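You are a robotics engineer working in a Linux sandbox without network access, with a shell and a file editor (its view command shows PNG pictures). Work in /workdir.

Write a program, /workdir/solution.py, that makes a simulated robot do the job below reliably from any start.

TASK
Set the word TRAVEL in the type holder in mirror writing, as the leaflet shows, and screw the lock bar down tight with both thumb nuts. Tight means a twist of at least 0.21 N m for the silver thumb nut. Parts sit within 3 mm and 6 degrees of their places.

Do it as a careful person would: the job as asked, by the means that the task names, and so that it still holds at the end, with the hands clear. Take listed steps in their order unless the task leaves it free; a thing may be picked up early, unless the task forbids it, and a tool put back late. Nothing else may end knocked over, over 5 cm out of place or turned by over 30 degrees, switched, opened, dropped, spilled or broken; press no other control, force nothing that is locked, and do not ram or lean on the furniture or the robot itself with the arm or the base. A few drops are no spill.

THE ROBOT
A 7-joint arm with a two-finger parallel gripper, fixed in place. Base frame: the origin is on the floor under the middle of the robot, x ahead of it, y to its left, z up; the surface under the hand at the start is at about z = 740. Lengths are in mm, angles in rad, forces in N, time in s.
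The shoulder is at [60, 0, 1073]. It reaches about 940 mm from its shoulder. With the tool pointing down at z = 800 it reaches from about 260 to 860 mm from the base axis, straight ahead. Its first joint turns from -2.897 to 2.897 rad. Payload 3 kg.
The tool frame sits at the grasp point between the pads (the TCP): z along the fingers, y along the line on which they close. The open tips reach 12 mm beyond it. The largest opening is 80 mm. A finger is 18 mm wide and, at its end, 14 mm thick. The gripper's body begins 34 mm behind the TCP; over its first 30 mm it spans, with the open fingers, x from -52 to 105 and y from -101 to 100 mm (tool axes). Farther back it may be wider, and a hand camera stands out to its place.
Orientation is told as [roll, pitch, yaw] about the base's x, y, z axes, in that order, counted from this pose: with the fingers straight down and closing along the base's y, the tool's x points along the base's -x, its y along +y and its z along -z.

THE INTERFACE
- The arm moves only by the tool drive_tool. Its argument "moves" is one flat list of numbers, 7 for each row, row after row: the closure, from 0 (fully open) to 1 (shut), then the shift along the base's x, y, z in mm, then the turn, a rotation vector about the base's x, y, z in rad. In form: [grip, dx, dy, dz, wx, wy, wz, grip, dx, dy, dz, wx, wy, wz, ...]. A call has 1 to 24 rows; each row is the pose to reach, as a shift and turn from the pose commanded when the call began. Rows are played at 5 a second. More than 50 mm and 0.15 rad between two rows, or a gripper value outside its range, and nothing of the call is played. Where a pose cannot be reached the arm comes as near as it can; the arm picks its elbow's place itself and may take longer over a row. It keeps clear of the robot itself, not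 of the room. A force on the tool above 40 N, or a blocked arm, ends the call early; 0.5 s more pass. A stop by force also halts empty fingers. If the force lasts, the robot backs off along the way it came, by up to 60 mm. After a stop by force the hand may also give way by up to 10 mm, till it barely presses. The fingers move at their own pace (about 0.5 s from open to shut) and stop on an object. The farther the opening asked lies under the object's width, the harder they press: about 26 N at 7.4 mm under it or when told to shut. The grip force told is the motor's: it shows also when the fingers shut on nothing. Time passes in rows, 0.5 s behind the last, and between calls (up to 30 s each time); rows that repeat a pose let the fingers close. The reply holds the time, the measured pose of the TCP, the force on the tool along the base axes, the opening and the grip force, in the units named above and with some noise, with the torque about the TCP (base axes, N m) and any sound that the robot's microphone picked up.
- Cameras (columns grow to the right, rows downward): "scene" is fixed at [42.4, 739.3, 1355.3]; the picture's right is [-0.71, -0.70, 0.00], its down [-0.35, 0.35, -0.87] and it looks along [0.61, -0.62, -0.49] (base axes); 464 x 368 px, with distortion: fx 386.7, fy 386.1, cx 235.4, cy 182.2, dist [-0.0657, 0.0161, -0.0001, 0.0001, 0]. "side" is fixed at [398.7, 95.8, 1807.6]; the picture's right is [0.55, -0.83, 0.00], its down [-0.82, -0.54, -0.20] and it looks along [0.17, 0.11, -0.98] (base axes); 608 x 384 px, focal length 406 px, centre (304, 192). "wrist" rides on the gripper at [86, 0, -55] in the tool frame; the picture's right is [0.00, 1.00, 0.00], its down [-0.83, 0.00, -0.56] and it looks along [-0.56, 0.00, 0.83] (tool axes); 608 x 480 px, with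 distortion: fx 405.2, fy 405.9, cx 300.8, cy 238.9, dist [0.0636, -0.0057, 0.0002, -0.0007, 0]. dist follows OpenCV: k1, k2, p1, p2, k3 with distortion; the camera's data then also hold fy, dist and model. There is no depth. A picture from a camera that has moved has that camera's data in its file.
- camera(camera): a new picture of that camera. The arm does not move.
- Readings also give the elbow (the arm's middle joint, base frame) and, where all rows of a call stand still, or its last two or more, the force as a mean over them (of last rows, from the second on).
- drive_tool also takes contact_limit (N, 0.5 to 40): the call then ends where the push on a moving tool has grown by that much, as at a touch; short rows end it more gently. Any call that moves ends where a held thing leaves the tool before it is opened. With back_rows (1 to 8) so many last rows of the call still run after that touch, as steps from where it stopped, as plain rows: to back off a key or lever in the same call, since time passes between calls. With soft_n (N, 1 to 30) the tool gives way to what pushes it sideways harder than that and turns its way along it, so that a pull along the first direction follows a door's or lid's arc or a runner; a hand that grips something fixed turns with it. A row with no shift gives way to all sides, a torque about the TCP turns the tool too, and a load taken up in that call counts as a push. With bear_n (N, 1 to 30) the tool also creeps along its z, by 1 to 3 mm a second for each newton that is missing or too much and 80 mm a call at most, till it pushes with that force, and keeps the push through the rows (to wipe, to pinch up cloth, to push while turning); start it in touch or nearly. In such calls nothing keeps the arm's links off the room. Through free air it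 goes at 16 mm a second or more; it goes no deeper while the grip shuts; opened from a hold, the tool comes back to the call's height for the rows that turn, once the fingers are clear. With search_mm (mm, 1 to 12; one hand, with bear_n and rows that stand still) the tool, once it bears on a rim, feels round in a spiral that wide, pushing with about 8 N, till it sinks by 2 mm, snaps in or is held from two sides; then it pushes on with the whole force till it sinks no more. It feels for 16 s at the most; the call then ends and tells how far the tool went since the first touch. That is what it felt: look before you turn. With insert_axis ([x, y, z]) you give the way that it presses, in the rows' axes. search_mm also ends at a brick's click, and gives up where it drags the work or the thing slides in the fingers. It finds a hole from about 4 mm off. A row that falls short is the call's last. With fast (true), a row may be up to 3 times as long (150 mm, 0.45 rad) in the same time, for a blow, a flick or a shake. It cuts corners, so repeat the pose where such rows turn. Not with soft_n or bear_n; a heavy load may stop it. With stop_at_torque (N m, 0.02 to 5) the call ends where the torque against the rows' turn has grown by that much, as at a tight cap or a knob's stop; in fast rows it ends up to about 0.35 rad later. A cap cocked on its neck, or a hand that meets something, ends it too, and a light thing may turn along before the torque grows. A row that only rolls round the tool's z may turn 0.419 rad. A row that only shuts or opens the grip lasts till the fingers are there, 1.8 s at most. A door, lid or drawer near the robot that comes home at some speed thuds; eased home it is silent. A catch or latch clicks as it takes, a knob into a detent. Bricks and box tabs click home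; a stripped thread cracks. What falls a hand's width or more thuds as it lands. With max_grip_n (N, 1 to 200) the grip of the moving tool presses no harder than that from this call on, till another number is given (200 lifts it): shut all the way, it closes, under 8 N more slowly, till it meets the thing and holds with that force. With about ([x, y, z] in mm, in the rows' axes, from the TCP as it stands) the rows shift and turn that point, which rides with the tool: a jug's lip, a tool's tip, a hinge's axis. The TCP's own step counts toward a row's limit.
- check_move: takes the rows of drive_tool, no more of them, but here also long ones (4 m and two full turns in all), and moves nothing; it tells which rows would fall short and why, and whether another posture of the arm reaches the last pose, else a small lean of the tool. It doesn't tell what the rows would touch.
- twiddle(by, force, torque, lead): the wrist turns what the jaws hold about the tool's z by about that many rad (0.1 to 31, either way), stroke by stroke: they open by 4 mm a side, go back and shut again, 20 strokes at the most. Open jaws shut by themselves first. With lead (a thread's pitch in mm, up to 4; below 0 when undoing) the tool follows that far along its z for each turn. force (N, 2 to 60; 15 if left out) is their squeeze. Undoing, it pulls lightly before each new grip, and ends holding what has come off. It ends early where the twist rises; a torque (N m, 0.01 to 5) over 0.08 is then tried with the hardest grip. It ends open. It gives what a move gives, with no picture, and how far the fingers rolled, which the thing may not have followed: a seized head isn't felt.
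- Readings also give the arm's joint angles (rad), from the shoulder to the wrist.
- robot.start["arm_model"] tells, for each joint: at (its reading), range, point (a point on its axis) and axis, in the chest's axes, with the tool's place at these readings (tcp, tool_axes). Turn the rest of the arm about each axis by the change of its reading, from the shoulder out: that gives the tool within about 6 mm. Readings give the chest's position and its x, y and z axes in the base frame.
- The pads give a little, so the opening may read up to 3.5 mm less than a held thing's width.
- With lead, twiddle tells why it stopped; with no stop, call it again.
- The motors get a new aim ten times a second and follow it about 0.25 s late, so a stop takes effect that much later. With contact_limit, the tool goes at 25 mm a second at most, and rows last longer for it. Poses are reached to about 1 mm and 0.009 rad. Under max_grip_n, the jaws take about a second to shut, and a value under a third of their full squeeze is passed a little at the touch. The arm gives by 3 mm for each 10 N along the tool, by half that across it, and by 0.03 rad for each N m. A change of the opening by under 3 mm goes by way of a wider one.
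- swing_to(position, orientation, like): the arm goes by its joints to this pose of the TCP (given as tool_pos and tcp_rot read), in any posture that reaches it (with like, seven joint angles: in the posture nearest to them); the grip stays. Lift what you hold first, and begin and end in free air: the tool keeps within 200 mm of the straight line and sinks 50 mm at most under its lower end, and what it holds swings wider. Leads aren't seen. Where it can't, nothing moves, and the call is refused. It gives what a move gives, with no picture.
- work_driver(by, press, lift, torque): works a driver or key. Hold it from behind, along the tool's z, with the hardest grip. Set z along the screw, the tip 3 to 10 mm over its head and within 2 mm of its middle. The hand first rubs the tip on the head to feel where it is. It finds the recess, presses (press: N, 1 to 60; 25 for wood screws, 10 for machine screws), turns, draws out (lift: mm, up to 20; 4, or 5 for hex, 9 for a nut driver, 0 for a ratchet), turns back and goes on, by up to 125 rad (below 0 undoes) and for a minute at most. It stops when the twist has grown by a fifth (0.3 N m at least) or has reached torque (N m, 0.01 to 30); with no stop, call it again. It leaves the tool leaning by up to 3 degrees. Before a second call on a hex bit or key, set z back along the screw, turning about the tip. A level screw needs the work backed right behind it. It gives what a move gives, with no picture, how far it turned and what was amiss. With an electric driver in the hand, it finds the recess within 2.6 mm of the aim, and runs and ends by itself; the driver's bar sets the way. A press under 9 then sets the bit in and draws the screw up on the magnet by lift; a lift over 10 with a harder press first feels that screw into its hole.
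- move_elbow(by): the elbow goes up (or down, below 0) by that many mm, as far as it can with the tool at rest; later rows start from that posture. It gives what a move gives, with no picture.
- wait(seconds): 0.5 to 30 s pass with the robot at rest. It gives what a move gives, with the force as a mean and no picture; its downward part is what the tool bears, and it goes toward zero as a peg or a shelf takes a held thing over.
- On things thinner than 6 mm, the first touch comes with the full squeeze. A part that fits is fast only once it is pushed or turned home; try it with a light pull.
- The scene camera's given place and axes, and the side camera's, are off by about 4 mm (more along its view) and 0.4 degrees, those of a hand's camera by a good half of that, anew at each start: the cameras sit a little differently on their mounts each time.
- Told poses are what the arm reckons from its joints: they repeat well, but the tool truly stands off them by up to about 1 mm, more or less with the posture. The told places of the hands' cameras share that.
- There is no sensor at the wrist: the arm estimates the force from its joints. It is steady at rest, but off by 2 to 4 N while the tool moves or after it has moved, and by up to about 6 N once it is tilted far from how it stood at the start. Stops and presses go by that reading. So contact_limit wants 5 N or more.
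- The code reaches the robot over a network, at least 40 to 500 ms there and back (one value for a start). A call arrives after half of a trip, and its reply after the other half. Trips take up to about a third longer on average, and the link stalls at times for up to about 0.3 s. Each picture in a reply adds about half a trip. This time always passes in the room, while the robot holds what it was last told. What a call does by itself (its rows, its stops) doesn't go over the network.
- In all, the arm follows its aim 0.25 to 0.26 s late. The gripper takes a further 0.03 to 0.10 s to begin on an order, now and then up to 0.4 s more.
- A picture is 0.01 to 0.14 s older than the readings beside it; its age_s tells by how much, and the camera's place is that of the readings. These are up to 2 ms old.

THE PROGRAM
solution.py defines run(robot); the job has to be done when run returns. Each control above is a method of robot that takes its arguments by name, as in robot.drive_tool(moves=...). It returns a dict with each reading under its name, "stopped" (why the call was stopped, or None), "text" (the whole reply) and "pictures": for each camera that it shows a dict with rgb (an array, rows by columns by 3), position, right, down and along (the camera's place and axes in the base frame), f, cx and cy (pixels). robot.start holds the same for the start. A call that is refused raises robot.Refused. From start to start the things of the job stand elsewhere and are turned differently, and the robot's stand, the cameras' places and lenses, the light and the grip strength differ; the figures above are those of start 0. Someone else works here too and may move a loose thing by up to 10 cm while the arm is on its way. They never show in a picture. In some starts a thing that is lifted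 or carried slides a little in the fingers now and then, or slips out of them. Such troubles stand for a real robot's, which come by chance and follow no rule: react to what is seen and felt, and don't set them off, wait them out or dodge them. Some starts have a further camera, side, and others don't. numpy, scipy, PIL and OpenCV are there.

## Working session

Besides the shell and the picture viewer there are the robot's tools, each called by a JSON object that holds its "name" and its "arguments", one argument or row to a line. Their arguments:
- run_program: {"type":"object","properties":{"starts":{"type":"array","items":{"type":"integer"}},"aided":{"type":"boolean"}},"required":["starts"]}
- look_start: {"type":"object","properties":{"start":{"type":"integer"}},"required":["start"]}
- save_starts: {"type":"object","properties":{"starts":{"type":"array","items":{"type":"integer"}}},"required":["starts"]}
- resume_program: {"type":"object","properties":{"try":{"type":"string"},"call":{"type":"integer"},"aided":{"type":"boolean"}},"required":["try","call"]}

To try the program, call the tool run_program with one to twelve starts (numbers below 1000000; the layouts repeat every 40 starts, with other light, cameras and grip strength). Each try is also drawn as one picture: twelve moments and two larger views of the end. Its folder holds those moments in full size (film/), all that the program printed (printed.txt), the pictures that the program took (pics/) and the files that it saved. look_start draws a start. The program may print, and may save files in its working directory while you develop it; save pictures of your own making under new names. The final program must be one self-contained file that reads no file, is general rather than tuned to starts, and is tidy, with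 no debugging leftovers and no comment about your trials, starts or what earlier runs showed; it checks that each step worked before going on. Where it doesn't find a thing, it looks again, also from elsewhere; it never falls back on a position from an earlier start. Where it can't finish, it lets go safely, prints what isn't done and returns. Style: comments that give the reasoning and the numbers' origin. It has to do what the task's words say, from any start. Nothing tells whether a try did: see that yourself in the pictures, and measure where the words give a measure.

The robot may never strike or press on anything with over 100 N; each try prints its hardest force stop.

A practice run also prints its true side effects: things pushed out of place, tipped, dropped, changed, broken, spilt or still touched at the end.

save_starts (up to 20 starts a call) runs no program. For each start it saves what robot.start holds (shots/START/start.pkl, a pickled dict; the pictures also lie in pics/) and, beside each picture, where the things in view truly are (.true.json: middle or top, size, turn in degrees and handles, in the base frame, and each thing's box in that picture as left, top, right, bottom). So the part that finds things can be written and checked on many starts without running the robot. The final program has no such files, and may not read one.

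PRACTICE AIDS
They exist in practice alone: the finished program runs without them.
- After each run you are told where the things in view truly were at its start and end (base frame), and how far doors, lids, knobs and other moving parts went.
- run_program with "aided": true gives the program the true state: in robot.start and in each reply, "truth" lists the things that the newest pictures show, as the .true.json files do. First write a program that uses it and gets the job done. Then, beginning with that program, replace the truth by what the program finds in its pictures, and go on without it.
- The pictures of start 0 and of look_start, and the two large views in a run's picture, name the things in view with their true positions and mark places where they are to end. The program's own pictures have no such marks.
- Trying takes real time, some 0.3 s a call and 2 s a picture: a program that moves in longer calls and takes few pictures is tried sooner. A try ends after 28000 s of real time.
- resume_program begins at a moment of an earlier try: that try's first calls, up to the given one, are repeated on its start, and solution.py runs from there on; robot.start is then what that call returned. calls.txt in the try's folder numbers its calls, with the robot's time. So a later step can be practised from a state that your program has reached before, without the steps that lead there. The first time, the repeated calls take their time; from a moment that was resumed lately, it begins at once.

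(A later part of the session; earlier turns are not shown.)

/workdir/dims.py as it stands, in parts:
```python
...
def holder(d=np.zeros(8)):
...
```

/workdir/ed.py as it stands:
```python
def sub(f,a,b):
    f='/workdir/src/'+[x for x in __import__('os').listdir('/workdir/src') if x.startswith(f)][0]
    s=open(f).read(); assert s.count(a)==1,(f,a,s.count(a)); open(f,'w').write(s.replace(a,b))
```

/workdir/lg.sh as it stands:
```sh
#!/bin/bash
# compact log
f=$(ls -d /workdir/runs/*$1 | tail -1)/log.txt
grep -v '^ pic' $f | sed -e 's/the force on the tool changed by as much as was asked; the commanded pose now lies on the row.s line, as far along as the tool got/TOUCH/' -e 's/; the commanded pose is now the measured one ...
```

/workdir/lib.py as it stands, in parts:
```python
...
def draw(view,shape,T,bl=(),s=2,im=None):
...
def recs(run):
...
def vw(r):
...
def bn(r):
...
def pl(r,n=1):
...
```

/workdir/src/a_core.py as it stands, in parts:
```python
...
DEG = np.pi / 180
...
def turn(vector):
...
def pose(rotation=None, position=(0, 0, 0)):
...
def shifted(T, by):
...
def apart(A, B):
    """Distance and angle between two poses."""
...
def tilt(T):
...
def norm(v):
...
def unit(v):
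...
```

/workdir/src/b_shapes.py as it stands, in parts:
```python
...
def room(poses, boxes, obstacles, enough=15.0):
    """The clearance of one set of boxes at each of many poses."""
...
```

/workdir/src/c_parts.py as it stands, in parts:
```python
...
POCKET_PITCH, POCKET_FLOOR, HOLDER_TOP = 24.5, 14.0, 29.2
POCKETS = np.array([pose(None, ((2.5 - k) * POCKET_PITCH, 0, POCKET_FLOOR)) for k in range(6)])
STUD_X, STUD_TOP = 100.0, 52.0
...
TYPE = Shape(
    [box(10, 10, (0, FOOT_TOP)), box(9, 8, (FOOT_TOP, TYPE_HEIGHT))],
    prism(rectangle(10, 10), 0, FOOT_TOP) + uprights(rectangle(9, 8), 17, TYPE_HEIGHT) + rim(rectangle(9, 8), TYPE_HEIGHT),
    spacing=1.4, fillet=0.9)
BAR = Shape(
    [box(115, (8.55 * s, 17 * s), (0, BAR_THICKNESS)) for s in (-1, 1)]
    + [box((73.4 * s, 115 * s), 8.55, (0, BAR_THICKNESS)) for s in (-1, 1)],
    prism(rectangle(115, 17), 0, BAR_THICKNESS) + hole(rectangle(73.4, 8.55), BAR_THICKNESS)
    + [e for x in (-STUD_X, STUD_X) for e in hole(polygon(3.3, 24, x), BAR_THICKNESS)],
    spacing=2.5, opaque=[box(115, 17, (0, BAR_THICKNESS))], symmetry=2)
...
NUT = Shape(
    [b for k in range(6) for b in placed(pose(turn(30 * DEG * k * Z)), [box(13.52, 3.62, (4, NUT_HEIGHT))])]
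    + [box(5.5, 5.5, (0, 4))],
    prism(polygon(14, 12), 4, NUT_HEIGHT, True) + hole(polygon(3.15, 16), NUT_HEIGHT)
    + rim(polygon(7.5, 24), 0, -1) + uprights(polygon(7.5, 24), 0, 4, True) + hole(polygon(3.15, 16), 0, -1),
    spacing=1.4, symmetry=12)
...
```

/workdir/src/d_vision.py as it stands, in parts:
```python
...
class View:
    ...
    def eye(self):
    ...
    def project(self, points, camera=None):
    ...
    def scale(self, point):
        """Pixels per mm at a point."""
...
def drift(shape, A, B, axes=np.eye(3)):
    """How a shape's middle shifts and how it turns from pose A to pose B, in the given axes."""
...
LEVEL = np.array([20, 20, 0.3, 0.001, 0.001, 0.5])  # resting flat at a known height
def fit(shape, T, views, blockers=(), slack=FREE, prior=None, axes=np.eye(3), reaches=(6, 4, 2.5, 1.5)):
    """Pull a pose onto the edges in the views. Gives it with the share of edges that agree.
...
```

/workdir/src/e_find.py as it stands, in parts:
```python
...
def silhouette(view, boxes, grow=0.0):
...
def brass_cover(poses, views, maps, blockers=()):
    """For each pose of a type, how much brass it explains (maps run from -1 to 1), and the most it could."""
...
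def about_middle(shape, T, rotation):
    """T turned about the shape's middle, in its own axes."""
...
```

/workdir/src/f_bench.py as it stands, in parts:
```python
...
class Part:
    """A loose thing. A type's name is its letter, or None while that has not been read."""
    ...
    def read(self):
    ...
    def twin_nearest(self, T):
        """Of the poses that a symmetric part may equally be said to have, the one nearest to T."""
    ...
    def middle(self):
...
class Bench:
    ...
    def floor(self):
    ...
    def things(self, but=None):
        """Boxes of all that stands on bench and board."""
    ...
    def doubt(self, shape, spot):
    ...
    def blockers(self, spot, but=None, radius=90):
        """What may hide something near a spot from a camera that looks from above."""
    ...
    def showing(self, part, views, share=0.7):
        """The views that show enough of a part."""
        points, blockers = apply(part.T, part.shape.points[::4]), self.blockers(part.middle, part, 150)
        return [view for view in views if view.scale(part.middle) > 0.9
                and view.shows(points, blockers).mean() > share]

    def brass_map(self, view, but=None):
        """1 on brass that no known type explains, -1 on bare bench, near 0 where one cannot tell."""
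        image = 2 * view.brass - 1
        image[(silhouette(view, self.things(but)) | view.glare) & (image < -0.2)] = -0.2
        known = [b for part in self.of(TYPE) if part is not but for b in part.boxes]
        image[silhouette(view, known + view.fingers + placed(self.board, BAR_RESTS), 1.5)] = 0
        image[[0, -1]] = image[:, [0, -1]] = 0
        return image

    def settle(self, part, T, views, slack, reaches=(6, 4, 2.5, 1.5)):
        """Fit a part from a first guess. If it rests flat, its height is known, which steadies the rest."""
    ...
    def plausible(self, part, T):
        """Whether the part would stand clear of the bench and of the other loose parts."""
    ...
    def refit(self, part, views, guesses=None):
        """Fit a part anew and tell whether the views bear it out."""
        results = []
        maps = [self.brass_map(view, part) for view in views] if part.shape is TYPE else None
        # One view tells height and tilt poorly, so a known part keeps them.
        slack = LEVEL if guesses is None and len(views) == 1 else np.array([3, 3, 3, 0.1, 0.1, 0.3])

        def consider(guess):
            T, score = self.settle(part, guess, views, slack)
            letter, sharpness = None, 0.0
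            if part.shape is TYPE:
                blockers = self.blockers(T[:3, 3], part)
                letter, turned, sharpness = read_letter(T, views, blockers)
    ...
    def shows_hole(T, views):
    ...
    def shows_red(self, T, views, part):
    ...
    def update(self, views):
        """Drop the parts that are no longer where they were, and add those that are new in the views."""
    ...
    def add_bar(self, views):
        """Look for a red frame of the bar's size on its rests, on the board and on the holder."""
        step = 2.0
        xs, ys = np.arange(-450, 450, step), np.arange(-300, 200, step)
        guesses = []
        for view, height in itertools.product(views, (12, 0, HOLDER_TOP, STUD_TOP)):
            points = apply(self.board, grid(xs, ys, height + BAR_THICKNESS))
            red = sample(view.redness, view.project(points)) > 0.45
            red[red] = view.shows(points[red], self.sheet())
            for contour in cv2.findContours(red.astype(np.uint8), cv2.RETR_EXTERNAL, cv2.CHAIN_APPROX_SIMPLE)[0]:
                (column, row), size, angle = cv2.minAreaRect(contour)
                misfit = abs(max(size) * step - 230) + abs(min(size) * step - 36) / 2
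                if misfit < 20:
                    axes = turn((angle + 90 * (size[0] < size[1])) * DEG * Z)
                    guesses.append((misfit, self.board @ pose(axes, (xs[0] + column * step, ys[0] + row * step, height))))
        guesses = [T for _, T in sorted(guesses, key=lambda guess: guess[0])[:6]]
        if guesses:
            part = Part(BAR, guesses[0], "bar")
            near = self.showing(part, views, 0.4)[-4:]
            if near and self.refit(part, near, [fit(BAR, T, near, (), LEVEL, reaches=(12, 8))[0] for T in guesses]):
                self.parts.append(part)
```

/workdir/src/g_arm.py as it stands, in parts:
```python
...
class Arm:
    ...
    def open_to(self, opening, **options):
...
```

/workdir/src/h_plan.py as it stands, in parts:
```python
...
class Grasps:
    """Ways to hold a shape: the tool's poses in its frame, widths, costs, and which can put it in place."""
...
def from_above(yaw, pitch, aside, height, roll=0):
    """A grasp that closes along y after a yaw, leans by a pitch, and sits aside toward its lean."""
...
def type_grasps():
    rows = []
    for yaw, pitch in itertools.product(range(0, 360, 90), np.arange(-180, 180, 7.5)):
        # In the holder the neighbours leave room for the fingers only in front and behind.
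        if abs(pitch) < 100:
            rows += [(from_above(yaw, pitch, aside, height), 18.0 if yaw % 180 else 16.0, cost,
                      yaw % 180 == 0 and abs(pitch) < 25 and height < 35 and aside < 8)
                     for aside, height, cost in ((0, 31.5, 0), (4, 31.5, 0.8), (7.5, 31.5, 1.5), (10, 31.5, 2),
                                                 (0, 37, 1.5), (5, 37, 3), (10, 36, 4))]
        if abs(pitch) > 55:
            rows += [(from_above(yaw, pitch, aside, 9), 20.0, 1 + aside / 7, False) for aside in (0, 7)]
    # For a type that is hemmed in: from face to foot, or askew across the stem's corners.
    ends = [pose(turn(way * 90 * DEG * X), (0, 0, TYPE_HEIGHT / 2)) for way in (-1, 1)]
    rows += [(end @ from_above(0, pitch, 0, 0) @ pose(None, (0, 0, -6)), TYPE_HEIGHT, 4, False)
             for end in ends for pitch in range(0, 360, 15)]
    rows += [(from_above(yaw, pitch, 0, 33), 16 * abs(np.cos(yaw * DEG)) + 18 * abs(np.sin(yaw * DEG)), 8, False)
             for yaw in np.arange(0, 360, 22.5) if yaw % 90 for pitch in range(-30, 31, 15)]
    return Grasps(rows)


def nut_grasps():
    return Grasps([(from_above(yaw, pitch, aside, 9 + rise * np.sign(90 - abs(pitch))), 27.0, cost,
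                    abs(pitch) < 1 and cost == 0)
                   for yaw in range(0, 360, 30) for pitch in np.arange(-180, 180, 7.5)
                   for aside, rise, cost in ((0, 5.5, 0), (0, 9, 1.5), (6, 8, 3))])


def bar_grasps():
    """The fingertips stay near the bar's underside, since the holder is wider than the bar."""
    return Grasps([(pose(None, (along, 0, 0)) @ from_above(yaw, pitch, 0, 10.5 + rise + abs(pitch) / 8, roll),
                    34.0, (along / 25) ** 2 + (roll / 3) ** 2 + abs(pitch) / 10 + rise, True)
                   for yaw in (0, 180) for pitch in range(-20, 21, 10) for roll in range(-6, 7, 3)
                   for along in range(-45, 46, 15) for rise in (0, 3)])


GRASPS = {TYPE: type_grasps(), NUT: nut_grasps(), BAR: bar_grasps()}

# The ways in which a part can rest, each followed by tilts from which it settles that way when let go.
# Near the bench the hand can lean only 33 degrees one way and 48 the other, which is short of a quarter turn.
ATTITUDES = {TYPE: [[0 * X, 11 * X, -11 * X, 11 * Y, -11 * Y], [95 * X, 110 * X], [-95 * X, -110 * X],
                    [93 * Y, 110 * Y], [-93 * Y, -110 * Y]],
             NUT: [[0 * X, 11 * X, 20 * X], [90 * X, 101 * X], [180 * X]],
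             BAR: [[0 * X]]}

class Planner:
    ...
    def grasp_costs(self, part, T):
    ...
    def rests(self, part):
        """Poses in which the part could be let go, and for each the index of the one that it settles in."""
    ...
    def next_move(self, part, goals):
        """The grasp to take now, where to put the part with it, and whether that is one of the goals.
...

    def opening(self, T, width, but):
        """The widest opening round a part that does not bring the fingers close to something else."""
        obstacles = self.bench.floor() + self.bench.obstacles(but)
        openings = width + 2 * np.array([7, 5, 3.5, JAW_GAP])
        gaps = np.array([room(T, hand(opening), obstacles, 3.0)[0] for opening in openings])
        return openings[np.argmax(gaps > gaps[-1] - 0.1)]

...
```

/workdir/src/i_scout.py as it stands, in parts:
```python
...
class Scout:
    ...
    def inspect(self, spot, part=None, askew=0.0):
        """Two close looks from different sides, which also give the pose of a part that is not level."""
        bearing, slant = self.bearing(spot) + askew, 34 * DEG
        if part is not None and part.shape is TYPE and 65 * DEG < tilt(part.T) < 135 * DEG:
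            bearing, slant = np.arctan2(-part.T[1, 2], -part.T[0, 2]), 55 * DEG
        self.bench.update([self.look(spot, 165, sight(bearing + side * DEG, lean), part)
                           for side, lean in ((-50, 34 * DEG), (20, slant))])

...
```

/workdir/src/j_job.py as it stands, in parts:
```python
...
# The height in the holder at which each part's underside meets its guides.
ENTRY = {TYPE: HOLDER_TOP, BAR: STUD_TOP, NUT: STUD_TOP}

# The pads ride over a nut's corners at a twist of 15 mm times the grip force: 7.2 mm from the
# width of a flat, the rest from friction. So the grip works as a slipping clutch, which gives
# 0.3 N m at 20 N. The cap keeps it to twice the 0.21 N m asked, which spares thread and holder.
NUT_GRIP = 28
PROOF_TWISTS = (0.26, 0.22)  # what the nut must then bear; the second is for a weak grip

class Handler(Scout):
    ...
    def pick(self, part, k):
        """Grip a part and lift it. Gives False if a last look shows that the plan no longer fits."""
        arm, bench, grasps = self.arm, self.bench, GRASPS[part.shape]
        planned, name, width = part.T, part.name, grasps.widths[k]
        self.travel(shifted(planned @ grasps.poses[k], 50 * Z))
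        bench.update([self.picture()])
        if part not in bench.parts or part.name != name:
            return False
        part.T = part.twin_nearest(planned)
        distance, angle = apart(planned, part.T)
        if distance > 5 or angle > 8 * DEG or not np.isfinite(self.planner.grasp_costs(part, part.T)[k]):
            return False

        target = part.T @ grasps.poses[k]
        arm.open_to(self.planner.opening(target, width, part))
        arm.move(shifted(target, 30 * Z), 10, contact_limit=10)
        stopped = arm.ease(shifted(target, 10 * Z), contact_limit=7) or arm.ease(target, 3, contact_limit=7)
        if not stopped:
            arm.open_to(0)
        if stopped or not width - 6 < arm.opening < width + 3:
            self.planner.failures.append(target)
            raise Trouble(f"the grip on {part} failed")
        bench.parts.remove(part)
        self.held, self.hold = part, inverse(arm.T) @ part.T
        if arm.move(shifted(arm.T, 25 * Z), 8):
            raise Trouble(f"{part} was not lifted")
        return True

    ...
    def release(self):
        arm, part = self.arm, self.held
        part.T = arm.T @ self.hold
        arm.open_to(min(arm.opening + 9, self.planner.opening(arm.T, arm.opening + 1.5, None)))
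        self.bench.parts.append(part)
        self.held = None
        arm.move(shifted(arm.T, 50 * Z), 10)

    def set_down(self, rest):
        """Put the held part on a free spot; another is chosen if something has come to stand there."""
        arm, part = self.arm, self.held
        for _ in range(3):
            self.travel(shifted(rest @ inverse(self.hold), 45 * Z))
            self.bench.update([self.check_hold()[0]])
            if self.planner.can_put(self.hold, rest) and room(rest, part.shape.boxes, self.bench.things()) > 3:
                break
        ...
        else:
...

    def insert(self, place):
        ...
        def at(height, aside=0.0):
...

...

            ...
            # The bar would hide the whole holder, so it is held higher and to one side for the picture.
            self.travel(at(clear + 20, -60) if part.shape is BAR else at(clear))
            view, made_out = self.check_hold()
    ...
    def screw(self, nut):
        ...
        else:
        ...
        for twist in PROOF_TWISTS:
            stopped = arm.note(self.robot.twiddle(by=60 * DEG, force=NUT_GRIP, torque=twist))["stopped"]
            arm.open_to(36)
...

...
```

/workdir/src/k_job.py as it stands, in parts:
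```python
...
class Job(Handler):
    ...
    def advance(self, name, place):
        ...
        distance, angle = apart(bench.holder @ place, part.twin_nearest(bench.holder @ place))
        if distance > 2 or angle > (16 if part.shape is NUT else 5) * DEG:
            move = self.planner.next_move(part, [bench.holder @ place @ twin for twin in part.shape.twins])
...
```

```bash
cd /workdir && ./lg.sh 020_start2 200 | sed -n '/bring L/,$p' | sed -n 8,20p| cut -c1-200; echo;  ./lg.sh 020_start5 200 | sed -n '/bring R/,/bring E/p' | sed -n 7,26p| cut -c1-200;  ./lg.sh 020_start5 250 | grep -B3 'mishap'
```

```text
plan 10.7s None@[862.1 -56.7 757.4] t60 y1 s0.0 k 43 REST [513. 344. 751.] t93 at [-10. 0. 31.5] lean 22->10 cost 0.7 [665.566 0.404 -0.091]
 update [56] 0.1s ['None@[862.7 -56.8 756.8] t60 y2 s0.0'] [] doubts []
hold [-1.713 0.517 0.336 0.003 0.001 -0. ] 0.82 opening 14.6
 update [57] 0.0s [] [] doubts []
inspect
 update [58, 59] 0.3s ['L@[503.8 361.1 749.3] t94 y31 s1.7'] ['-bar@[774.2 120. 764.3] t0 y-90 s0.0'] doubts [('B', 774, 120, 764)]
plan 6.0s L@[503.8 361.1 749.3] t94 y31 s1.7 k 341 REST [526. 257. 742.] t11 at [ -0. -10. 31.5] lean 49->34 cost 1.9 [558.009 0.881 -1.08 ]
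 update [60] 0.5s [] ['-L@[503.8 361.1 749.3] t94 y31 s1.7'] doubts [('B', 774, 120, 764), ('T', 503, 365, 754)]
inspect
 update [61, 62] 0.6s ['+None@[504.5 360.8 748.6] t96 y-52 s0.0'] [] doubts [('B', 774, 120, 764)]
inspect
 update [63, 64] 0.2s ['L@[503.8 361.1 749.3] t95 y31 s1.8'] [] doubts [('B', 774, 120, 764)]
plan 5.7s L@[503.8 361.1 749.3] t95 y31 s1.8 k 341 REST [526. 257. 742.] t11 at [ -0. -10. 31.5] lean 50->34 cost 2.0 [558.288 0.883 -1.079]

 update [27] 0.1s ['R@[475.4 110.1 748.7] t92 y-16 s0.9'] [] doubts [('T', 820, 354, 754)]
hold [ 0.341 -0.332 0.012 -0.001 0. 0. ] 0.87 opening 19.5
 update [28] 0.1s ['E@[604.8 454.8 768.5] t0 y177 s2.0', 'nut@[502.5 279.9 749. ] t21 y-161 s0.0'] [] doubts [('T', 820, 354, 754)]
inspect
 update [29, 30] 0.8s ['+R@[460.7 407.8 749.1] t92 y-33 s1.8', '+None@[845.7 343.2 760. ] t27 y-99 s0.0'] ['-R@[458. 410. 754.5] t110 y-30 s0.9'] doubts []
plan 6.5s R@[460.7 407.8 749.1] t92 y-33 s1.8 k 86 REST [ 648. -134. 751.] t11 at [-10. 0. 31.5] lean 47->34 cost 1.4 [494.273 0.432 -1.321]
 update [31] 0.6s ['K@[585.7 419.5 768.3] t0 y-90 s2.0', 'nut@[503.5 279.3 749.2] t21 y-162 s0.0'] ['-R@[460.7 407.8 749.1] t92 y-33 s1.8'] doubts [('T', 466, 411, 754)]
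inspect
 update [32, 33] 0.6s ['+None@[814.5 349.5 756.3] t58 y90 s0.0'] ['-None@[845.7 343.2 760. ] t27 y-99 s0.0'] doubts [('T', 466, 411, 754)]
inspect
 update [34, 35] 0.1s ['None@[814.3 349.7 756.6] t58 y91 s0.0'] [] doubts [('T', 466, 411, 754)]
inspect
 update [36, 37] 0.7s ['+None@[461. 407.8 748.6] t92 y-27 s0.0'] ['-nut@[503.5 279.3 749.2] t21 y-162 s0.0'] doubts [('N', 504, 279, 749)]
inspect
 update [38, 39] 0.3s ['A@[497.4 -44.7 758.6] t0 y-33 s2.3', 'L@[ 529.5 -121.3 768.2] t0 y-128 s2.1'] [] doubts [('N', 504, 279, 749)]
inspect
 update [40, 41] 0.1s ['None@[814.5 349.9 756.3] t58 y91 s0.0'] [] doubts [('N', 504, 279, 749)]
plan 7.9s None@[814.5 349.9 756.3] t58 y91 s0.0 k 799 REST [ 632. -121. 761.] t95 at [ 0. 10. 31.5] lean 32->5 cost 1.9 [679.958 0.321 0.599]
 update [42] 0.1s ['None@[814.7 350.1 756.7] t58 y92 s0.0'] [] doubts [('N', 504, 279, 749)]
hold [-0.294 0.081 -0.746 0.002 0. -0. ] 0.66 opening 18.8
 update [86, 87] 0.3s ['R@[460.8 408. 749.1] t92 y-33 s1.9'] [] doubts []
plan 6.9s R@[460.8 408. 749.1] t92 y-33 s1.9 k 86 REST [552. 350. 751.] t11 at [-10. 0. 31.5] lean 47->34 cost 1.4 [494.16 0.43 -1.323]
 update [88] 0.2s ['K@[585.9 419.2 768.4] t0 y-90 s2.0', 'nut@[503.5 279.1 749.5] t20 y168 s0.0', 'R@[461.7 407.5 748.9] t92 y-32 s1.9'] [] doubts []
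mishap: the grip on type R failed
```

```bash
cd /workdir && cat > dv.py <<'E'
# dv.py run:pic:name ... draws the stored pose of a part and the refit
from lib import *
ims=[]
for a in sys.argv[1:]:
    run,i,name=a.split(':'); r=recs(run)[int(i)]; v=vw(r); b=bn(r)
    p=min([p for p in b.parts if str(p.name)==name],key=lambda p:norm(v.project(p.middle)-v.centre)); bl=b.blockers(p.middle,p)
    T,s=b.settle(p,p.T,[v],LEVEL)
    c=brass_cover(T[None],[v],[b.brass_map(v,p)],bl) if p.shape is TYPE else (np.ones(1),1)
    print(a,drift(p.shape,p.T,T),round(s,2),'cover',c[0]/c[1],'plaus',b.plausible(p,T),'eye z',v.eye[2].round(),'hole',p.shape is NUT and b.shows_hole(T,[v]),'red',p.shape is BAR and b.shows_red(T,[v],p))
    ims.append(draw(v,p.shape,T,bl,1)[::-1,::-1])
ims+=[ims[0]*0]*(len(ims)%2)
cv2.imwrite('v/a.png',np.vstack([np.hstack(ims[k:k+2]) for k in range(0,len(ims),2)]))
E
python3 dv.py 020_start2:60:L 020_start5:31:R 020_start2:59:bar 020_start5:37:nut; grep -A12 -m1 "^$(grep 'pic 88 ' runs/020_start5/log.txt | sed 's/.*#//' | awk '{print $1-1}') " runs/020_start5/moves.txt | cut -c1-150
```

```text
020_start2:60:L [-0.5  -0.54 -0.16 -0.   -0.    0.03] 0.5 cover [0.25] plaus True eye z 909.0 hole False red False
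020_start5:31:R [ 0.41  0.33 -0.12 -0.   -0.   -0.  ] 0.69 cover [0.19] plaus True eye z 909.0 hole False red False
020_start2:59:bar [-1.13 -0.34  0.44 -0.    0.   -0.01] 0.88 cover [1.] plaus True eye z 847.0 hole False red False
020_start5:37:nut [0. 0. 0. 0. 0. 0.] 0.0 cover [1.] plaus True eye z 893.0 hole False red False
338 wait {'seconds': 0.5} 722.4 [448.9, 413.5, 808.6] [0.002, 0.82, 2.62] [-1.8, 0.4, 0.1] [0.15, -0.39, -0.26] 79.9 0.0 [1.4, 0.613, -0.429, 2.089, -
340 drive_tool {} 724.0 [448.9, 413.5, 808.6] [0.002, 0.822, 2.619] [-1.7, 0.2, 0.3] [0.12, -0.34, -0.22] 29.7 0.1 [1.4, 0.613, -0.429, 2.089, -0.956,
341 drive_tool {'contact_limit': 10} 725.4 [451.3, 413.9, 788.5] [0.001, 0.822, 2.639] [-1.5, 0.7, -1.0] [-0.06, -0.44, -0.12] 29.7 0.1 [1.391, 0.663,
342 drive_tool {'contact_limit': 7} 726.8 [450.5, 413.8, 767.7] [0.001, 0.822, 2.637] [-1.9, -0.4, -0.3] [0.11, -0.37, 0.02] 29.7 0.2 [1.384, 0.716, -
343 drive_tool {'contact_limit': 7} 728.2 [450.6, 413.8, 758.9] [0.001, 0.822, 2.639] [-2.1, -0.1, -0.5] [0.1, -0.38, -0.09] 29.7 0.1 [1.381, 0.738, -
344 drive_tool {} 729.3 [450.5, 413.8, 758.9] [0.005, 0.831, 2.641] [-2.3, -0.5, 0.1] [0.12, -0.42, -0.05] 19.1 40.9 [1.386, 0.74, -0.419, 2.035, -0.9
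345 wait {'seconds': 0.5} 730.4 [450.5, 413.8, 758.9] [0.005, 0.831, 2.641] [-2.4, -0.4, 0.1] [0.14, -0.43, -0.04] 19.1 40.9 [1.386, 0.74, -0.419, 2.0
346 drive_tool {'max_grip_n': 200} 731.6 [450.5, 413.8, 758.9] [0.005, 0.831, 2.641] [-2.5, -0.4, -0.2] [0.13, -0.43, -0.05] 25.1 0.1 [1.386, 0.74, -0
347 drive_tool {} 734.2 [450.5, 413.9, 849.4] [0.016, 0.826, 2.649] [-4.1, 1.1, -1.1] [-0.08, -0.42, -0.32] 25.1 0.1 [1.412, 0.513, -0.44, 2.121, -0.9
348 drive_tool {} 739.7 [406.1, 414.3, 888.4] [-0.068, -0.059, 0.279] [-1.3, 0.2, 0.8] [-0.09, -0.2, -0.05] 25.1 0.1 [1.307, 0.276, -0.412, 2.265, 0.0
349 drive_tool {} 741.0 [401.2, 414.8, 893.7] [-0.003, 0.0, -0.005] [-1.4, 0.0, 1.2] [0.03, -0.33, 0.05] 25.1 0.0 [1.292, 0.26, -0.403, 2.264, 0.162, 
350 drive_tool {} 742.4 [401.2, 414.8, 893.8] [-0.003, -0.002, -0.004] [-1.2, -0.1, 1.1] [0.06, -0.35, 0.08] 79.9 0.1 [1.292, 0.26, -0.403, 2.264, 0.1
351 wait {'seconds': 0.5} 743.5 [401.2, 414.8, 893.8] [-0.003, -0.002, -0.004] [-1.2, -0.2, 1.0] [0.06, -0.32, 0.08] 79.9 0.0 [1.292, 0.26, -0.403, 2.
```

View /workdir/v/a.png

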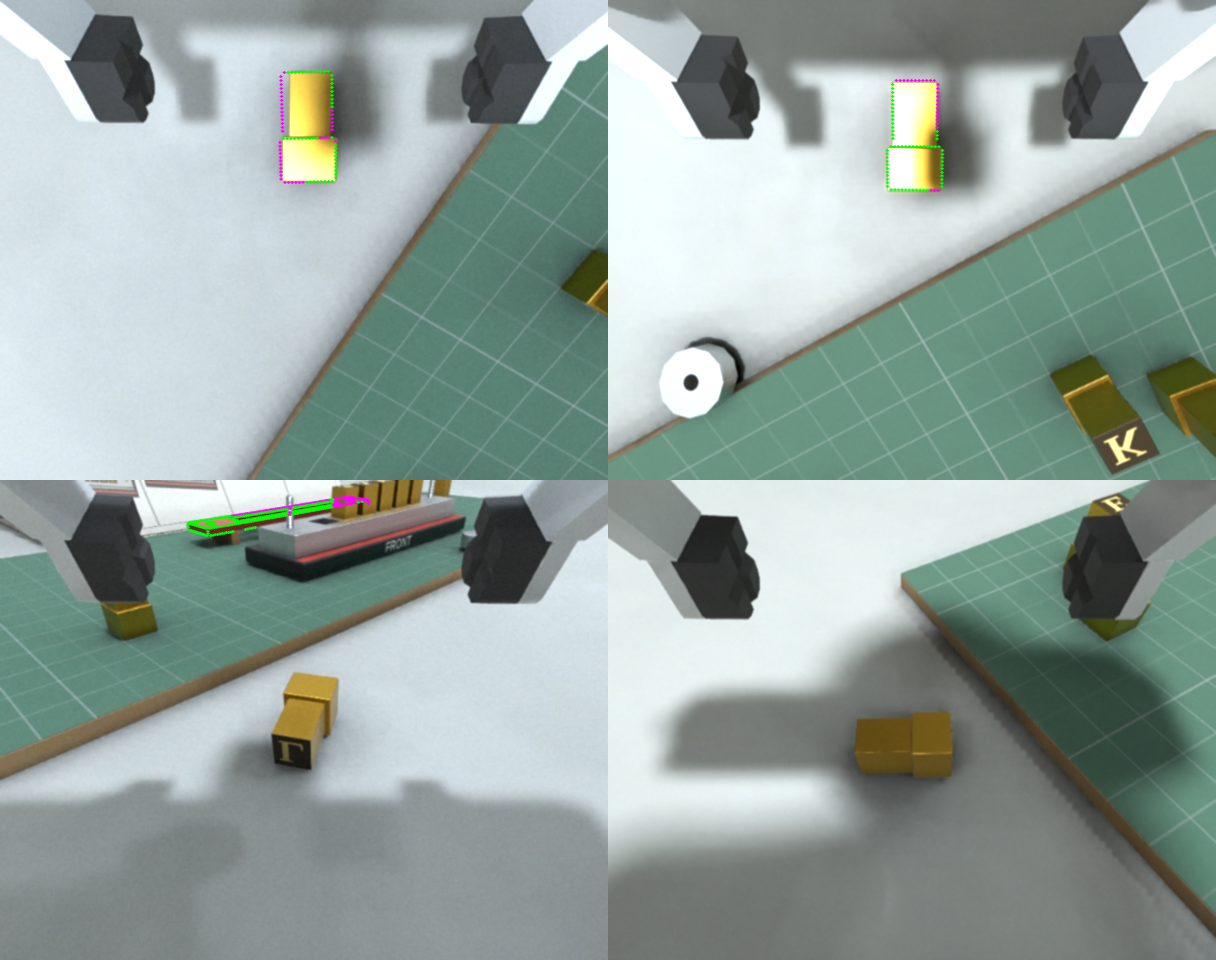

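```bash
cd /workdir && ./lg.sh 020_start4 220 | sed -n '/bring nut/,$p' | grep -v stroke | head -40 | cut -c1-200; grep -h twiddle runs/020_start[35]/log.txt | sed -e 's/ft_force.*gripper/ /' | cut -c1-260; for s in 3 5; do grep -B5 -m2 "twiddle.*0.26" runs/020_start$s/log.txt | grep stroke; done
```

```text
==== bring nut
plan 0.3s nut@[ 651.4 -283.8 757.2] t0 y-7 s0.0 k 792 final at [ 0. 0. 14.5] lean 0->0 cost 1.3 [577.075 0.61 -2.939]
 update [87] 0.1s ['nut@[ 652. -283.9 757.7] t0 y-6 s0.0'] [] doubts []
hold [ 0.69 0.005 0.564 -0. -0.001 0. ] 0.92 opening 27.0
holder [ 0.102 -0.664 0.285 0. -0. 0.004] 0.82
 off [-0.19 0.217 -0.228 -0.005 -0.002 -0.001]
 #452 drive_tool {'contact_limit': 5} | stopped in row 12: TOUCH | time: 848.7 ; tool_pos: [664.5, -80.9, 807.5] ; ft_force: [2.3, -2.6, -2.0] ; torque: [0.26, 0.3, 0.21] ; gripper_width: 27.0 ; grasp
 down [ 0.42 0.095 0.973 0.001 0.003 -0.001]
holder [ 0.424 0.358 -0.113 0. 0. -0.005] 0.88
 in_place the nut [ 0.133 -0.079 0.149 0. 0.002 0.002] 0.97 
 #700 twiddle {'by': 1.0471975511965976, 'force': 28, 'torque': 0.26} | the twist at the wrist rose to the torque asked for | time: 1232.3 ; tool_pos: [664.3, -80.9, 801.8] ; ft_force: [0.9, 0.8, -1.3
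holder [ 0.569 0.338 -0.159 -0. 0. -0.005] 0.93
 in_place the nut [0.249 0.096 0.011 0. 0.003 0.361] 0.89 
==== bring nut
inspect
 update [91, 92] 0.1s ['nut@[556.7 10. 751.7] t45 y-149 s0.0'] [] doubts []
plan 3.6s nut@[556.7 10. 751.7] t45 y-149 s0.0 k 811 REST [ 594. -220. 751.] t0 at [ 0. 0. 18.] lean 5->45 cost 1.3 [412.986 0.253 0.049]
 update [93] 0.1s ['nut@[556.5 10. 752. ] t45 y-149 s0.0'] [] doubts []
 #722 drive_tool {} | stopped in row 3: the held thing left the tool | time: 1269.0 ; tool_pos: [549.2, 10.5, 817.4] ; ft_force: [3.0, -0.3, -1.4] ; torque: [-0.15, 0.3, 0.08] ; gripper_width: 0.0 ; g
TROUBLE in travel the hand did not get there (stopped in row 3: the held thing left the tool)
mishap: the hand did not get there (stopped in row 3: the held thing left the tool)
 update [94, 95] 0.6s ['+nut@[516.9 12.8 747. ] t179 y-14 s0.0'] [] doubts []
inspect
 update [96, 97] 0.1s ['nut@[516.8 12.9 747.3] t179 y-13 s0.0'] [] doubts []
plan NONE nut@[516.8 12.9 747.3] t179 y-13 s0.0
mishap: there is no way to grip the nut
 update [98, 99] 0.1s ['nut@[517. 12.6 746.9] t179 y-14 s0.0'] [] doubts []
inspect
 update [100, 101] 0.1s ['nut@[517. 12.7 747.4] t179 y-13 s0.0'] [] doubts []
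plan NONE nut@[517. 12.7 747.4] t179 y-13 s0.0
mishap: there is no way to grip the nut
 update [102, 103] 0.1s ['nut@[516.5 12.7 747.3] t179 y-29 s0.0'] [] doubts []
inspect
 update [104, 105] 0.1s ['nut@[516.9 12.6 746.7] t179 y-43 s0.0'] [] doubts []
plan NONE nut@[516.9 12.6 746.7] t179 y-43 s0.0
mishap: there is no way to grip the nut
 update [106, 107] 0.1s ['nut@[516.9 12.8 747.1] t180 y-62 s0.0'] [] doubts []
inspect
 update [108, 109] 0.1s ['nut@[517. 12.6 746.8] t179 y-70 s0.0'] [] doubts []
plan NONE nut@[517. 12.6 746.8] t179 y-70 s0.0
  #612 twiddle {'by': 1.0471975511965976, 'force': 28, 'torque': 0.26} | the twist at the wrist rose to the torque asked for | time: 1189.5 ; tool_pos: [613.7, -29.6, 801.4] ;  _width: 41.4 ; grasp_force: 0.1 ; fingers rolled: 0.035 ; strokes: 2
  #890 twiddle {'by': 1.0471975511965976, 'force': 28, 'torque': 0.26} | None | time: 1680.1 ; tool_pos: [614.6, 170.5, 800.3] ;  _width: 41.2 ; grasp_force: 0.0 ; fingers rolled: 1.047 ; strokes: 1
  #893 twiddle {'by': 1.0471975511965976, 'force': 28, 'torque': 0.22} | the twist at the wrist rose to the torque asked for | time: 1696.1 ; tool_pos: [614.6, 169.4, 801.8] ;  _width: 40.6 ; grasp_force: 0.2 ; fingers rolled: 0.035 ; strokes: 2
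  #818 twiddle {'by': 1.0471975511965976, 'force': 28, 'torque': 0.26} | the twist at the wrist rose to the torque asked for | time: 1511.8 ; tool_pos: [608.9, 68.6, 800.3] ;  _width: 42.6 ; grasp_force: 0.0 ; fingers rolled: 0.384 ; strokes: 2
  #1127 twiddle {'by': 1.0471975511965976, 'force': 28, 'torque': 0.26} | None | time: 1986.0 ; tool_pos: [614.7, 268.8, 800.9] ;  _width: 40.3 ; grasp_force: 0.1 ; fingers rolled: 1.047 ; strokes: 1
  #1130 twiddle {'by': 1.0471975511965976, 'force': 28, 'torque': 0.22} | the twist at the wrist rose to the torque asked for | time: 2001.3 ; tool_pos: [615.1, 269.3, 800.9] ;  _width: 40.6 ; grasp_force: 0.1 ; fingers rolled: 0.0 ; strokes: 2
  stroke [25.5, 25.5, 25.5, 25.5] 23.6 [614.2 -29.6 801.2]
  stroke [26.9, 26.9, 26.9, 26.9] 25.5 [614.2 -29.2 800.9]
  stroke [26.9, 26.9, 26.9, 27.4] 25.5 [614.  -29.9 800.5]
  stroke [26.6, 27.4, 25.5, 26.0] 25.8 [614.2 -29.7 800.9]
  stroke [26.3, 26.9, 26.9, 26.3] 21.9 [614.3 -29.4 800.5]
  #612 twiddle {'by': 1.0471975511965976, 'force': 28, 'torque': 0.26} | the twist at the wrist rose to the torque asked for | time: 1189.5 ; tool_pos: [613.7, -29.6, 801.4] ; ft_force: [-3.2, -0.3, 0.6] ; mean force: [-2.96, -0.16, 0.24] ; torque: [0.13, -0.5, -0.08] ; gripper_width: 41.4 ; grasp_force: 0.1 ; fingers rolled: 0.035 ; strokes: 2
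  stroke [25.5, 25.5, 25.5, 25.5] 23.6 [614.6 171.  801.1]
  stroke [26.9, 25.5, 25.5, 25.5] 22.8 [614.6 170.6 801. ]
  stroke [26.9, 25.5, 25.5, 27.4] 22.5 [614.2 170.  801.1]
  stroke [26.3, 27.2, 25.5, 27.4] 24.8 [614.5 170.6 800.7]
  stroke [26.3, 27.2, 25.5, 27.4] 22.8 [614.4 170.4 800.9]
  #890 twiddle {'by': 1.0471975511965976, 'force': 28, 'torque': 0.26} | None | time: 1680.1 ; tool_pos: [614.6, 170.5, 800.3] ; ft_force: [-0.1, 0.6, 1.3] ; mean force: [-0.24, 0.46, 1.16] ; torque: [0.03, -0.02, -0.04] ; gripper_width: 41.2 ; grasp_force: 0.0 ; fingers rolled: 1.047 ; strokes: 1
  stroke [27.1, 27.1, 27.1, 27.1] 23.6 [608.6  68.9 799.6]
  stroke [27.1, 27.1, 27.1, 27.1] 26.2 [608.2  68.7 800.2]
  stroke [25.4, 25.4, 27.1, 26.1] 22.5 [609.1  69.4 799.7]
  stroke [27.4, 25.7, 27.4, 26.7] 22.6 [608.5  68.5 798.7]
  stroke [27.4, 25.7, 27.1, 26.4] 22.0 [608.5  68.7 800. ]
  #818 twiddle {'by': 1.0471975511965976, 'force': 28, 'torque': 0.26} | the twist at the wrist rose to the torque asked for | time: 1511.8 ; tool_pos: [608.9, 68.6, 800.3] ; ft_force: [-1.7, -0.6, 0.6] ; mean force: [-1.59, -0.69, 0.74] ; torque: [0.05, -0.34, -0.03] ; gripper_width: 42.6 ; grasp_force: 0.0 ; fingers rolled: 0.384 ; strokes: 2
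  stroke [27.1, 25.4, 25.4, 25.4] 21.7 [615.2 268.5 800. ]
  stroke [27.1, 25.4, 25.4, 25.4] 23.3 [615.5 268.5 800. ]
  stroke [27.1, 25.4, 25.7, 27.4] 25.8 [615.7 269.5 799.5]
  stroke [26.1, 27.4, 25.4, 27.4] 25.7 [615.1 268.9 799.8]
  stroke [26.1, 27.4, 25.4, 27.4] 25.7 [615.2 269.1 799.6]
  #1127 twiddle {'by': 1.0471975511965976, 'force': 28, 'torque': 0.26} | None | time: 1986.0 ; tool_pos: [614.7, 268.8, 800.9] ; ft_force: [-2.2, 0.9, 0.8] ; mean force: [-2.24, 0.65, 0.61] ; torque: [0.0, -0.23, -0.14] ; gripper_width: 40.3 ; grasp_force: 0.1 ; fingers rolled: 1.047 ; strokes: 1
```

```bash
cd /workdir && cat > q.py <<'E'
from ed import sub
# glare
sub('f_','''    def brass_map(self, view, but=None):
        """1 on brass that no known type explains, -1 on bare bench, near 0 where one cannot tell."""
        image = 2 * view.brass - 1
        image[(silhouette(view, self.things(but)) | view.glare) & (image < -0.2)] = -0.2
''','''    def brass_map(self, view, but=None, glare=-0.2):
        """1 on brass that no known type explains, -1 on bare bench, near 0 where one cannot tell."""
        image = np.maximum(2 * view.brass - 1, np.where(view.glare, glare, -1)).astype(np.float32)
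        image[silhouette(view, self.things(but)) & (image < -0.2)] = -0.2
''')
sub('f_','''        maps = [self.brass_map(view, part) for view in views] if part.shape is TYPE else None
''','''        # Brass that faces the lamp shows plain white, so glare does not speak against a type.
        maps = [self.brass_map(view, part, glare=0.6) for view in views] if part.shape is TYPE else None
''')
sub('f_','''        """The views that show enough of a part."""''','''        """The views that show enough of a part, from near enough and not at a grazing angle."""''')
sub('f_','''if view.scale(part.middle) > 0.9
                and view.shows''','''if view.scale(part.middle) > 0.9 and unit(view.eye - part.middle)[2] > 0.35
                and view.shows''')
sub('j_','''        if part not in bench.parts or part.name != name:
            return False
        part.T = part.twin_nearest(planned)
        distance, angle = apart(planned, part.T)
        if distance > 5 or angle > 8 * DEG or not np.isfinite(self.planner.grasp_costs(part, part.T)[k]):
            return False
''','''        part.T = part.twin_nearest(planned)
        distance, angle = apart(planned, part.T)
        if (part not in bench.parts or part.name != name or distance > 5 or angle > TURN_DOUBT[part.shape]
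                or not np.isfinite(self.planner.grasp_costs(part, part.T)[k])):
            self.planner.failures.append(planned @ grasps.poses[k])
            return False
''')
sub('j_','''ENTRY = {TYPE: HOLDER_TOP, BAR: STUD_TOP, NUT: STUD_TOP}
''','''ENTRY = {TYPE: HOLDER_TOP, BAR: STUD_TOP, NUT: STUD_TOP}
# How far two measurements of a part's turn may differ; a nut's flats hardly show.
TURN_DOUBT = {TYPE: 6 * DEG, BAR: 6 * DEG, NUT: 17 * DEG}
''')
sub('k_','angle > (16 if part.shape is NUT else 5) * DEG:','angle > TURN_DOUBT[part.shape]:')
sub('j_','''The cap keeps it to twice the 0.21 N m asked, which spares thread and holder.
NUT_GRIP = 28
PROOF_TWISTS = (0.26, 0.22)  # what the nut must then bear; the second is for a weak grip''','''The cap keeps it to twice the 0.21 N m asked, which spares thread and holder.
NUT_GRIP = 31
PROOF_TWISTS = (0.28, 0.25, 0.22)  # what the nut must then bear; the lower ones are for a weak grip''')
sub('j_','force=NUT_GRIP, torque=twist','force=60, torque=twist')
# grasps
sub('h_','(7.5, 31.5, 1.5), (10, 31.5, 2),','(7.5, 32, 1.5), (10, 33, 2),')
sub('h_','((0, 5.5, 0), (0, 9, 1.5), (6, 8, 3))])','((0, 5.5, 0), (0, 9, 1.5), (6, 8, 3), (3, 11.5, 4))])')
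s=open('src/h_plan.py').read()
a=s.index('def bar_grasps'); b=s.index('GRASPS = ')
s=s[:a]+'''def bar_grasps():
    """The fingertips stay near the bar's underside, since the holder is wider than the bar."""
    rows = []
    for yaw, pitch, along in itertools.product((0, 180), range(-20, 21, 10), range(-45, 46, 15)):
        height, cost = 10.5 + abs(pitch) / 8, (along / 25) ** 2 + abs(pitch) / 10
        rows += [(pose(None, along * X) @ from_above(yaw, pitch, 0, height + rise, roll), 34.0,
                  cost + abs(roll) / 2 + rise, abs(roll) < 8)
                 for roll in (0, -4, 4, -10, 10, -17, 17, -25, 25) for rise in (0, 3)]
        # For a bar that has fallen against something: by one rail, with a finger in the slot.
        rows += [(pose(None, (along, rail, 0)) @ from_above(yaw, pitch, 0, 3, roll) @ pose(None, -(height - sink) * Z),
                  8.0, cost + 15 + abs(roll) / 5 - sink, False)
                 for rail in (-12.8, 12.8) for roll in (0, -12, 12) for sink in (0, 4)]
    return Grasps(rows)


'''+s[b:]
open('src/h_plan.py','w').write(s)
sub('h_','''             NUT: [[0 * X, 11 * X, 20 * X], [90 * X, 101 * X], [180 * X]],
             BAR: [[0 * X]]}''','''             NUT: [[0 * X, 11 * X, 22 * X, 33 * X], [90 * X, 98 * X, 106 * X], [180 * X]],
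             BAR: [[0 * X, 15 * X, -15 * X]]}''')
sub('h_','''    def opening(self, T, width, but):
        """The widest opening round a part that does not bring the fingers close to something else."""
        obstacles = self.bench.floor() + self.bench.obstacles(but)''','''    def opening(self, T, width):
        """The widest opening round a part that does not bring the fingers close to anything."""
        obstacles = self.bench.floor() + self.bench.obstacles()''')
sub('j_','self.planner.opening(target, width, part)','self.planner.opening(target, width)')
sub('j_','''        arm.open_to(min(arm.opening + 9, self.planner.opening(arm.T, arm.opening + 1.5, None)))
        self.bench.parts.append(part)
''','''        self.bench.parts.append(part)
        arm.open_to(min(arm.opening + 9, self.planner.opening(arm.T, arm.opening + 1.5)))
''')
sub('j_','room(rest, part.shape.boxes, self.bench.things()) > 3:','room(shifted(rest, 5 * Z), part.shape.boxes, self.bench.things()) > 3:')
sub('j_','at(clear + 20, -60)','at(clear + 20, 68)')
sub('i_','if part is not None and part.shape is TYPE and 65','if part is not None and 65')
sub('f_','''        guesses = [T for _, T in sorted(guesses, key=lambda guess: guess[0])[:6]]
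        if guesses:
            part = Part(BAR, guesses[0], "bar")
            near = self.showing(part, views, 0.4)[-4:]
            if near and self.refit(part, near, [fit(BAR, T, near, (), LEVEL, reaches=(12, 8))[0] for T in guesses]):
                self.parts.append(part)
''','''        guesses = [T for _, T in sorted(guesses, key=lambda guess: guess[0])[:5]]
        if not guesses:
            return
        part = Part(BAR, guesses[0], "bar")
        near, blockers = self.showing(part, views, 0.4)[-4:], self.blockers(part.middle, radius=150)
        leans = [0 * X] + [way * lean * DEG for lean in (22 * X, 50 * X, 7 * Y) for way in (-1, 1)]
        rough = [fit(BAR, about_middle(BAR, T, turn(lean)), near, blockers, np.array([20, 20, 8, 0.05, 0.05, 0.5]),
                     reaches=(14, 10, 6, 3, 1.5)) for T in guesses for lean in leans if near]
        if near and self.refit(part, near, [T for T, _ in sorted(rough, key=lambda r: -r[1])[:5]]):
            self.parts.append(part)
        else:
            self.doubt(BAR, part.middle)
''')
sub('f_','if misfit < 20:','if misfit < 40 and min(size) * step > 18:')
E
python3 q.py; cat > q2.py <<'E'
from lib import *
for run,i,name,place in (('020_start4',98,'nut',pose(None,(-100,0,42))),('020_start0',72,'bar',pose(None,HOLDER_TOP*Z)),('020_start2',60,'L',POCKETS[5])):
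    r=recs(run)[i]; a,b,P=pl(r,int(run[9:])); p=[p for p in b.parts if p.name==name and p.place is None][0]
    for n in range(4):
        t=time.process_time(); m=P.next_move(p,[b.holder@place@w for w in p.shape.twins])
        if m is None: print(name,'NONE'); break
        G=GRASPS[p.shape].poses[m[0]]
        print(name,'%.1fs'%(time.process_time()-t),G[:3,3],m[1][:3,3],'tilt %.0f'%(tilt(m[1])/DEG),m[2],'lean %.0f->%.0f'%(180-tilt(p.T@G)/DEG,180-tilt(m[1]@G)/DEG))
        if m[2]: break
        rs,st=P.rests(p); p.T=rs[st[int(np.argmin(abs(rs-m[1]).sum((1,2))))]]
for run,i in (('020_start2',60),('020_start5',31)):
    r=recs(run)[i]; b=bn(r); b.update([vw(r)]); print([(p.name,p.middle.round(1)) for p in b.parts if p.name in ('L','R')])
E
python3 q2.py
```

```text
nut 8.0s [ 0.   3.  -2.5] [ 590.64 -225.83  767.37] tilt 106 False lean 45->29
nut 7.7s [ 0.  6. 17.] [527.81 320.   744.52] tilt 33 False lean 38->20
nut 0.5s [ 0.   0.  14.5] [665.31 118.13 792.41] tilt 0 True lean 0->0
bar NONE
L 7.1s [ -0. -10.  33.] [505.81 356.86 741.71] tilt 11 False lean 49->34
L 0.0s [ 0.   0.  31.5] [663.87 181.33 764.09] tilt 0 True lean 0->0
[('R', array([664.1,  83.3, 783.1]))]
[('L', array([ 529. , -121.4,  768.5])), ('R', array([461.1, 408.2, 749. ]))]
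```

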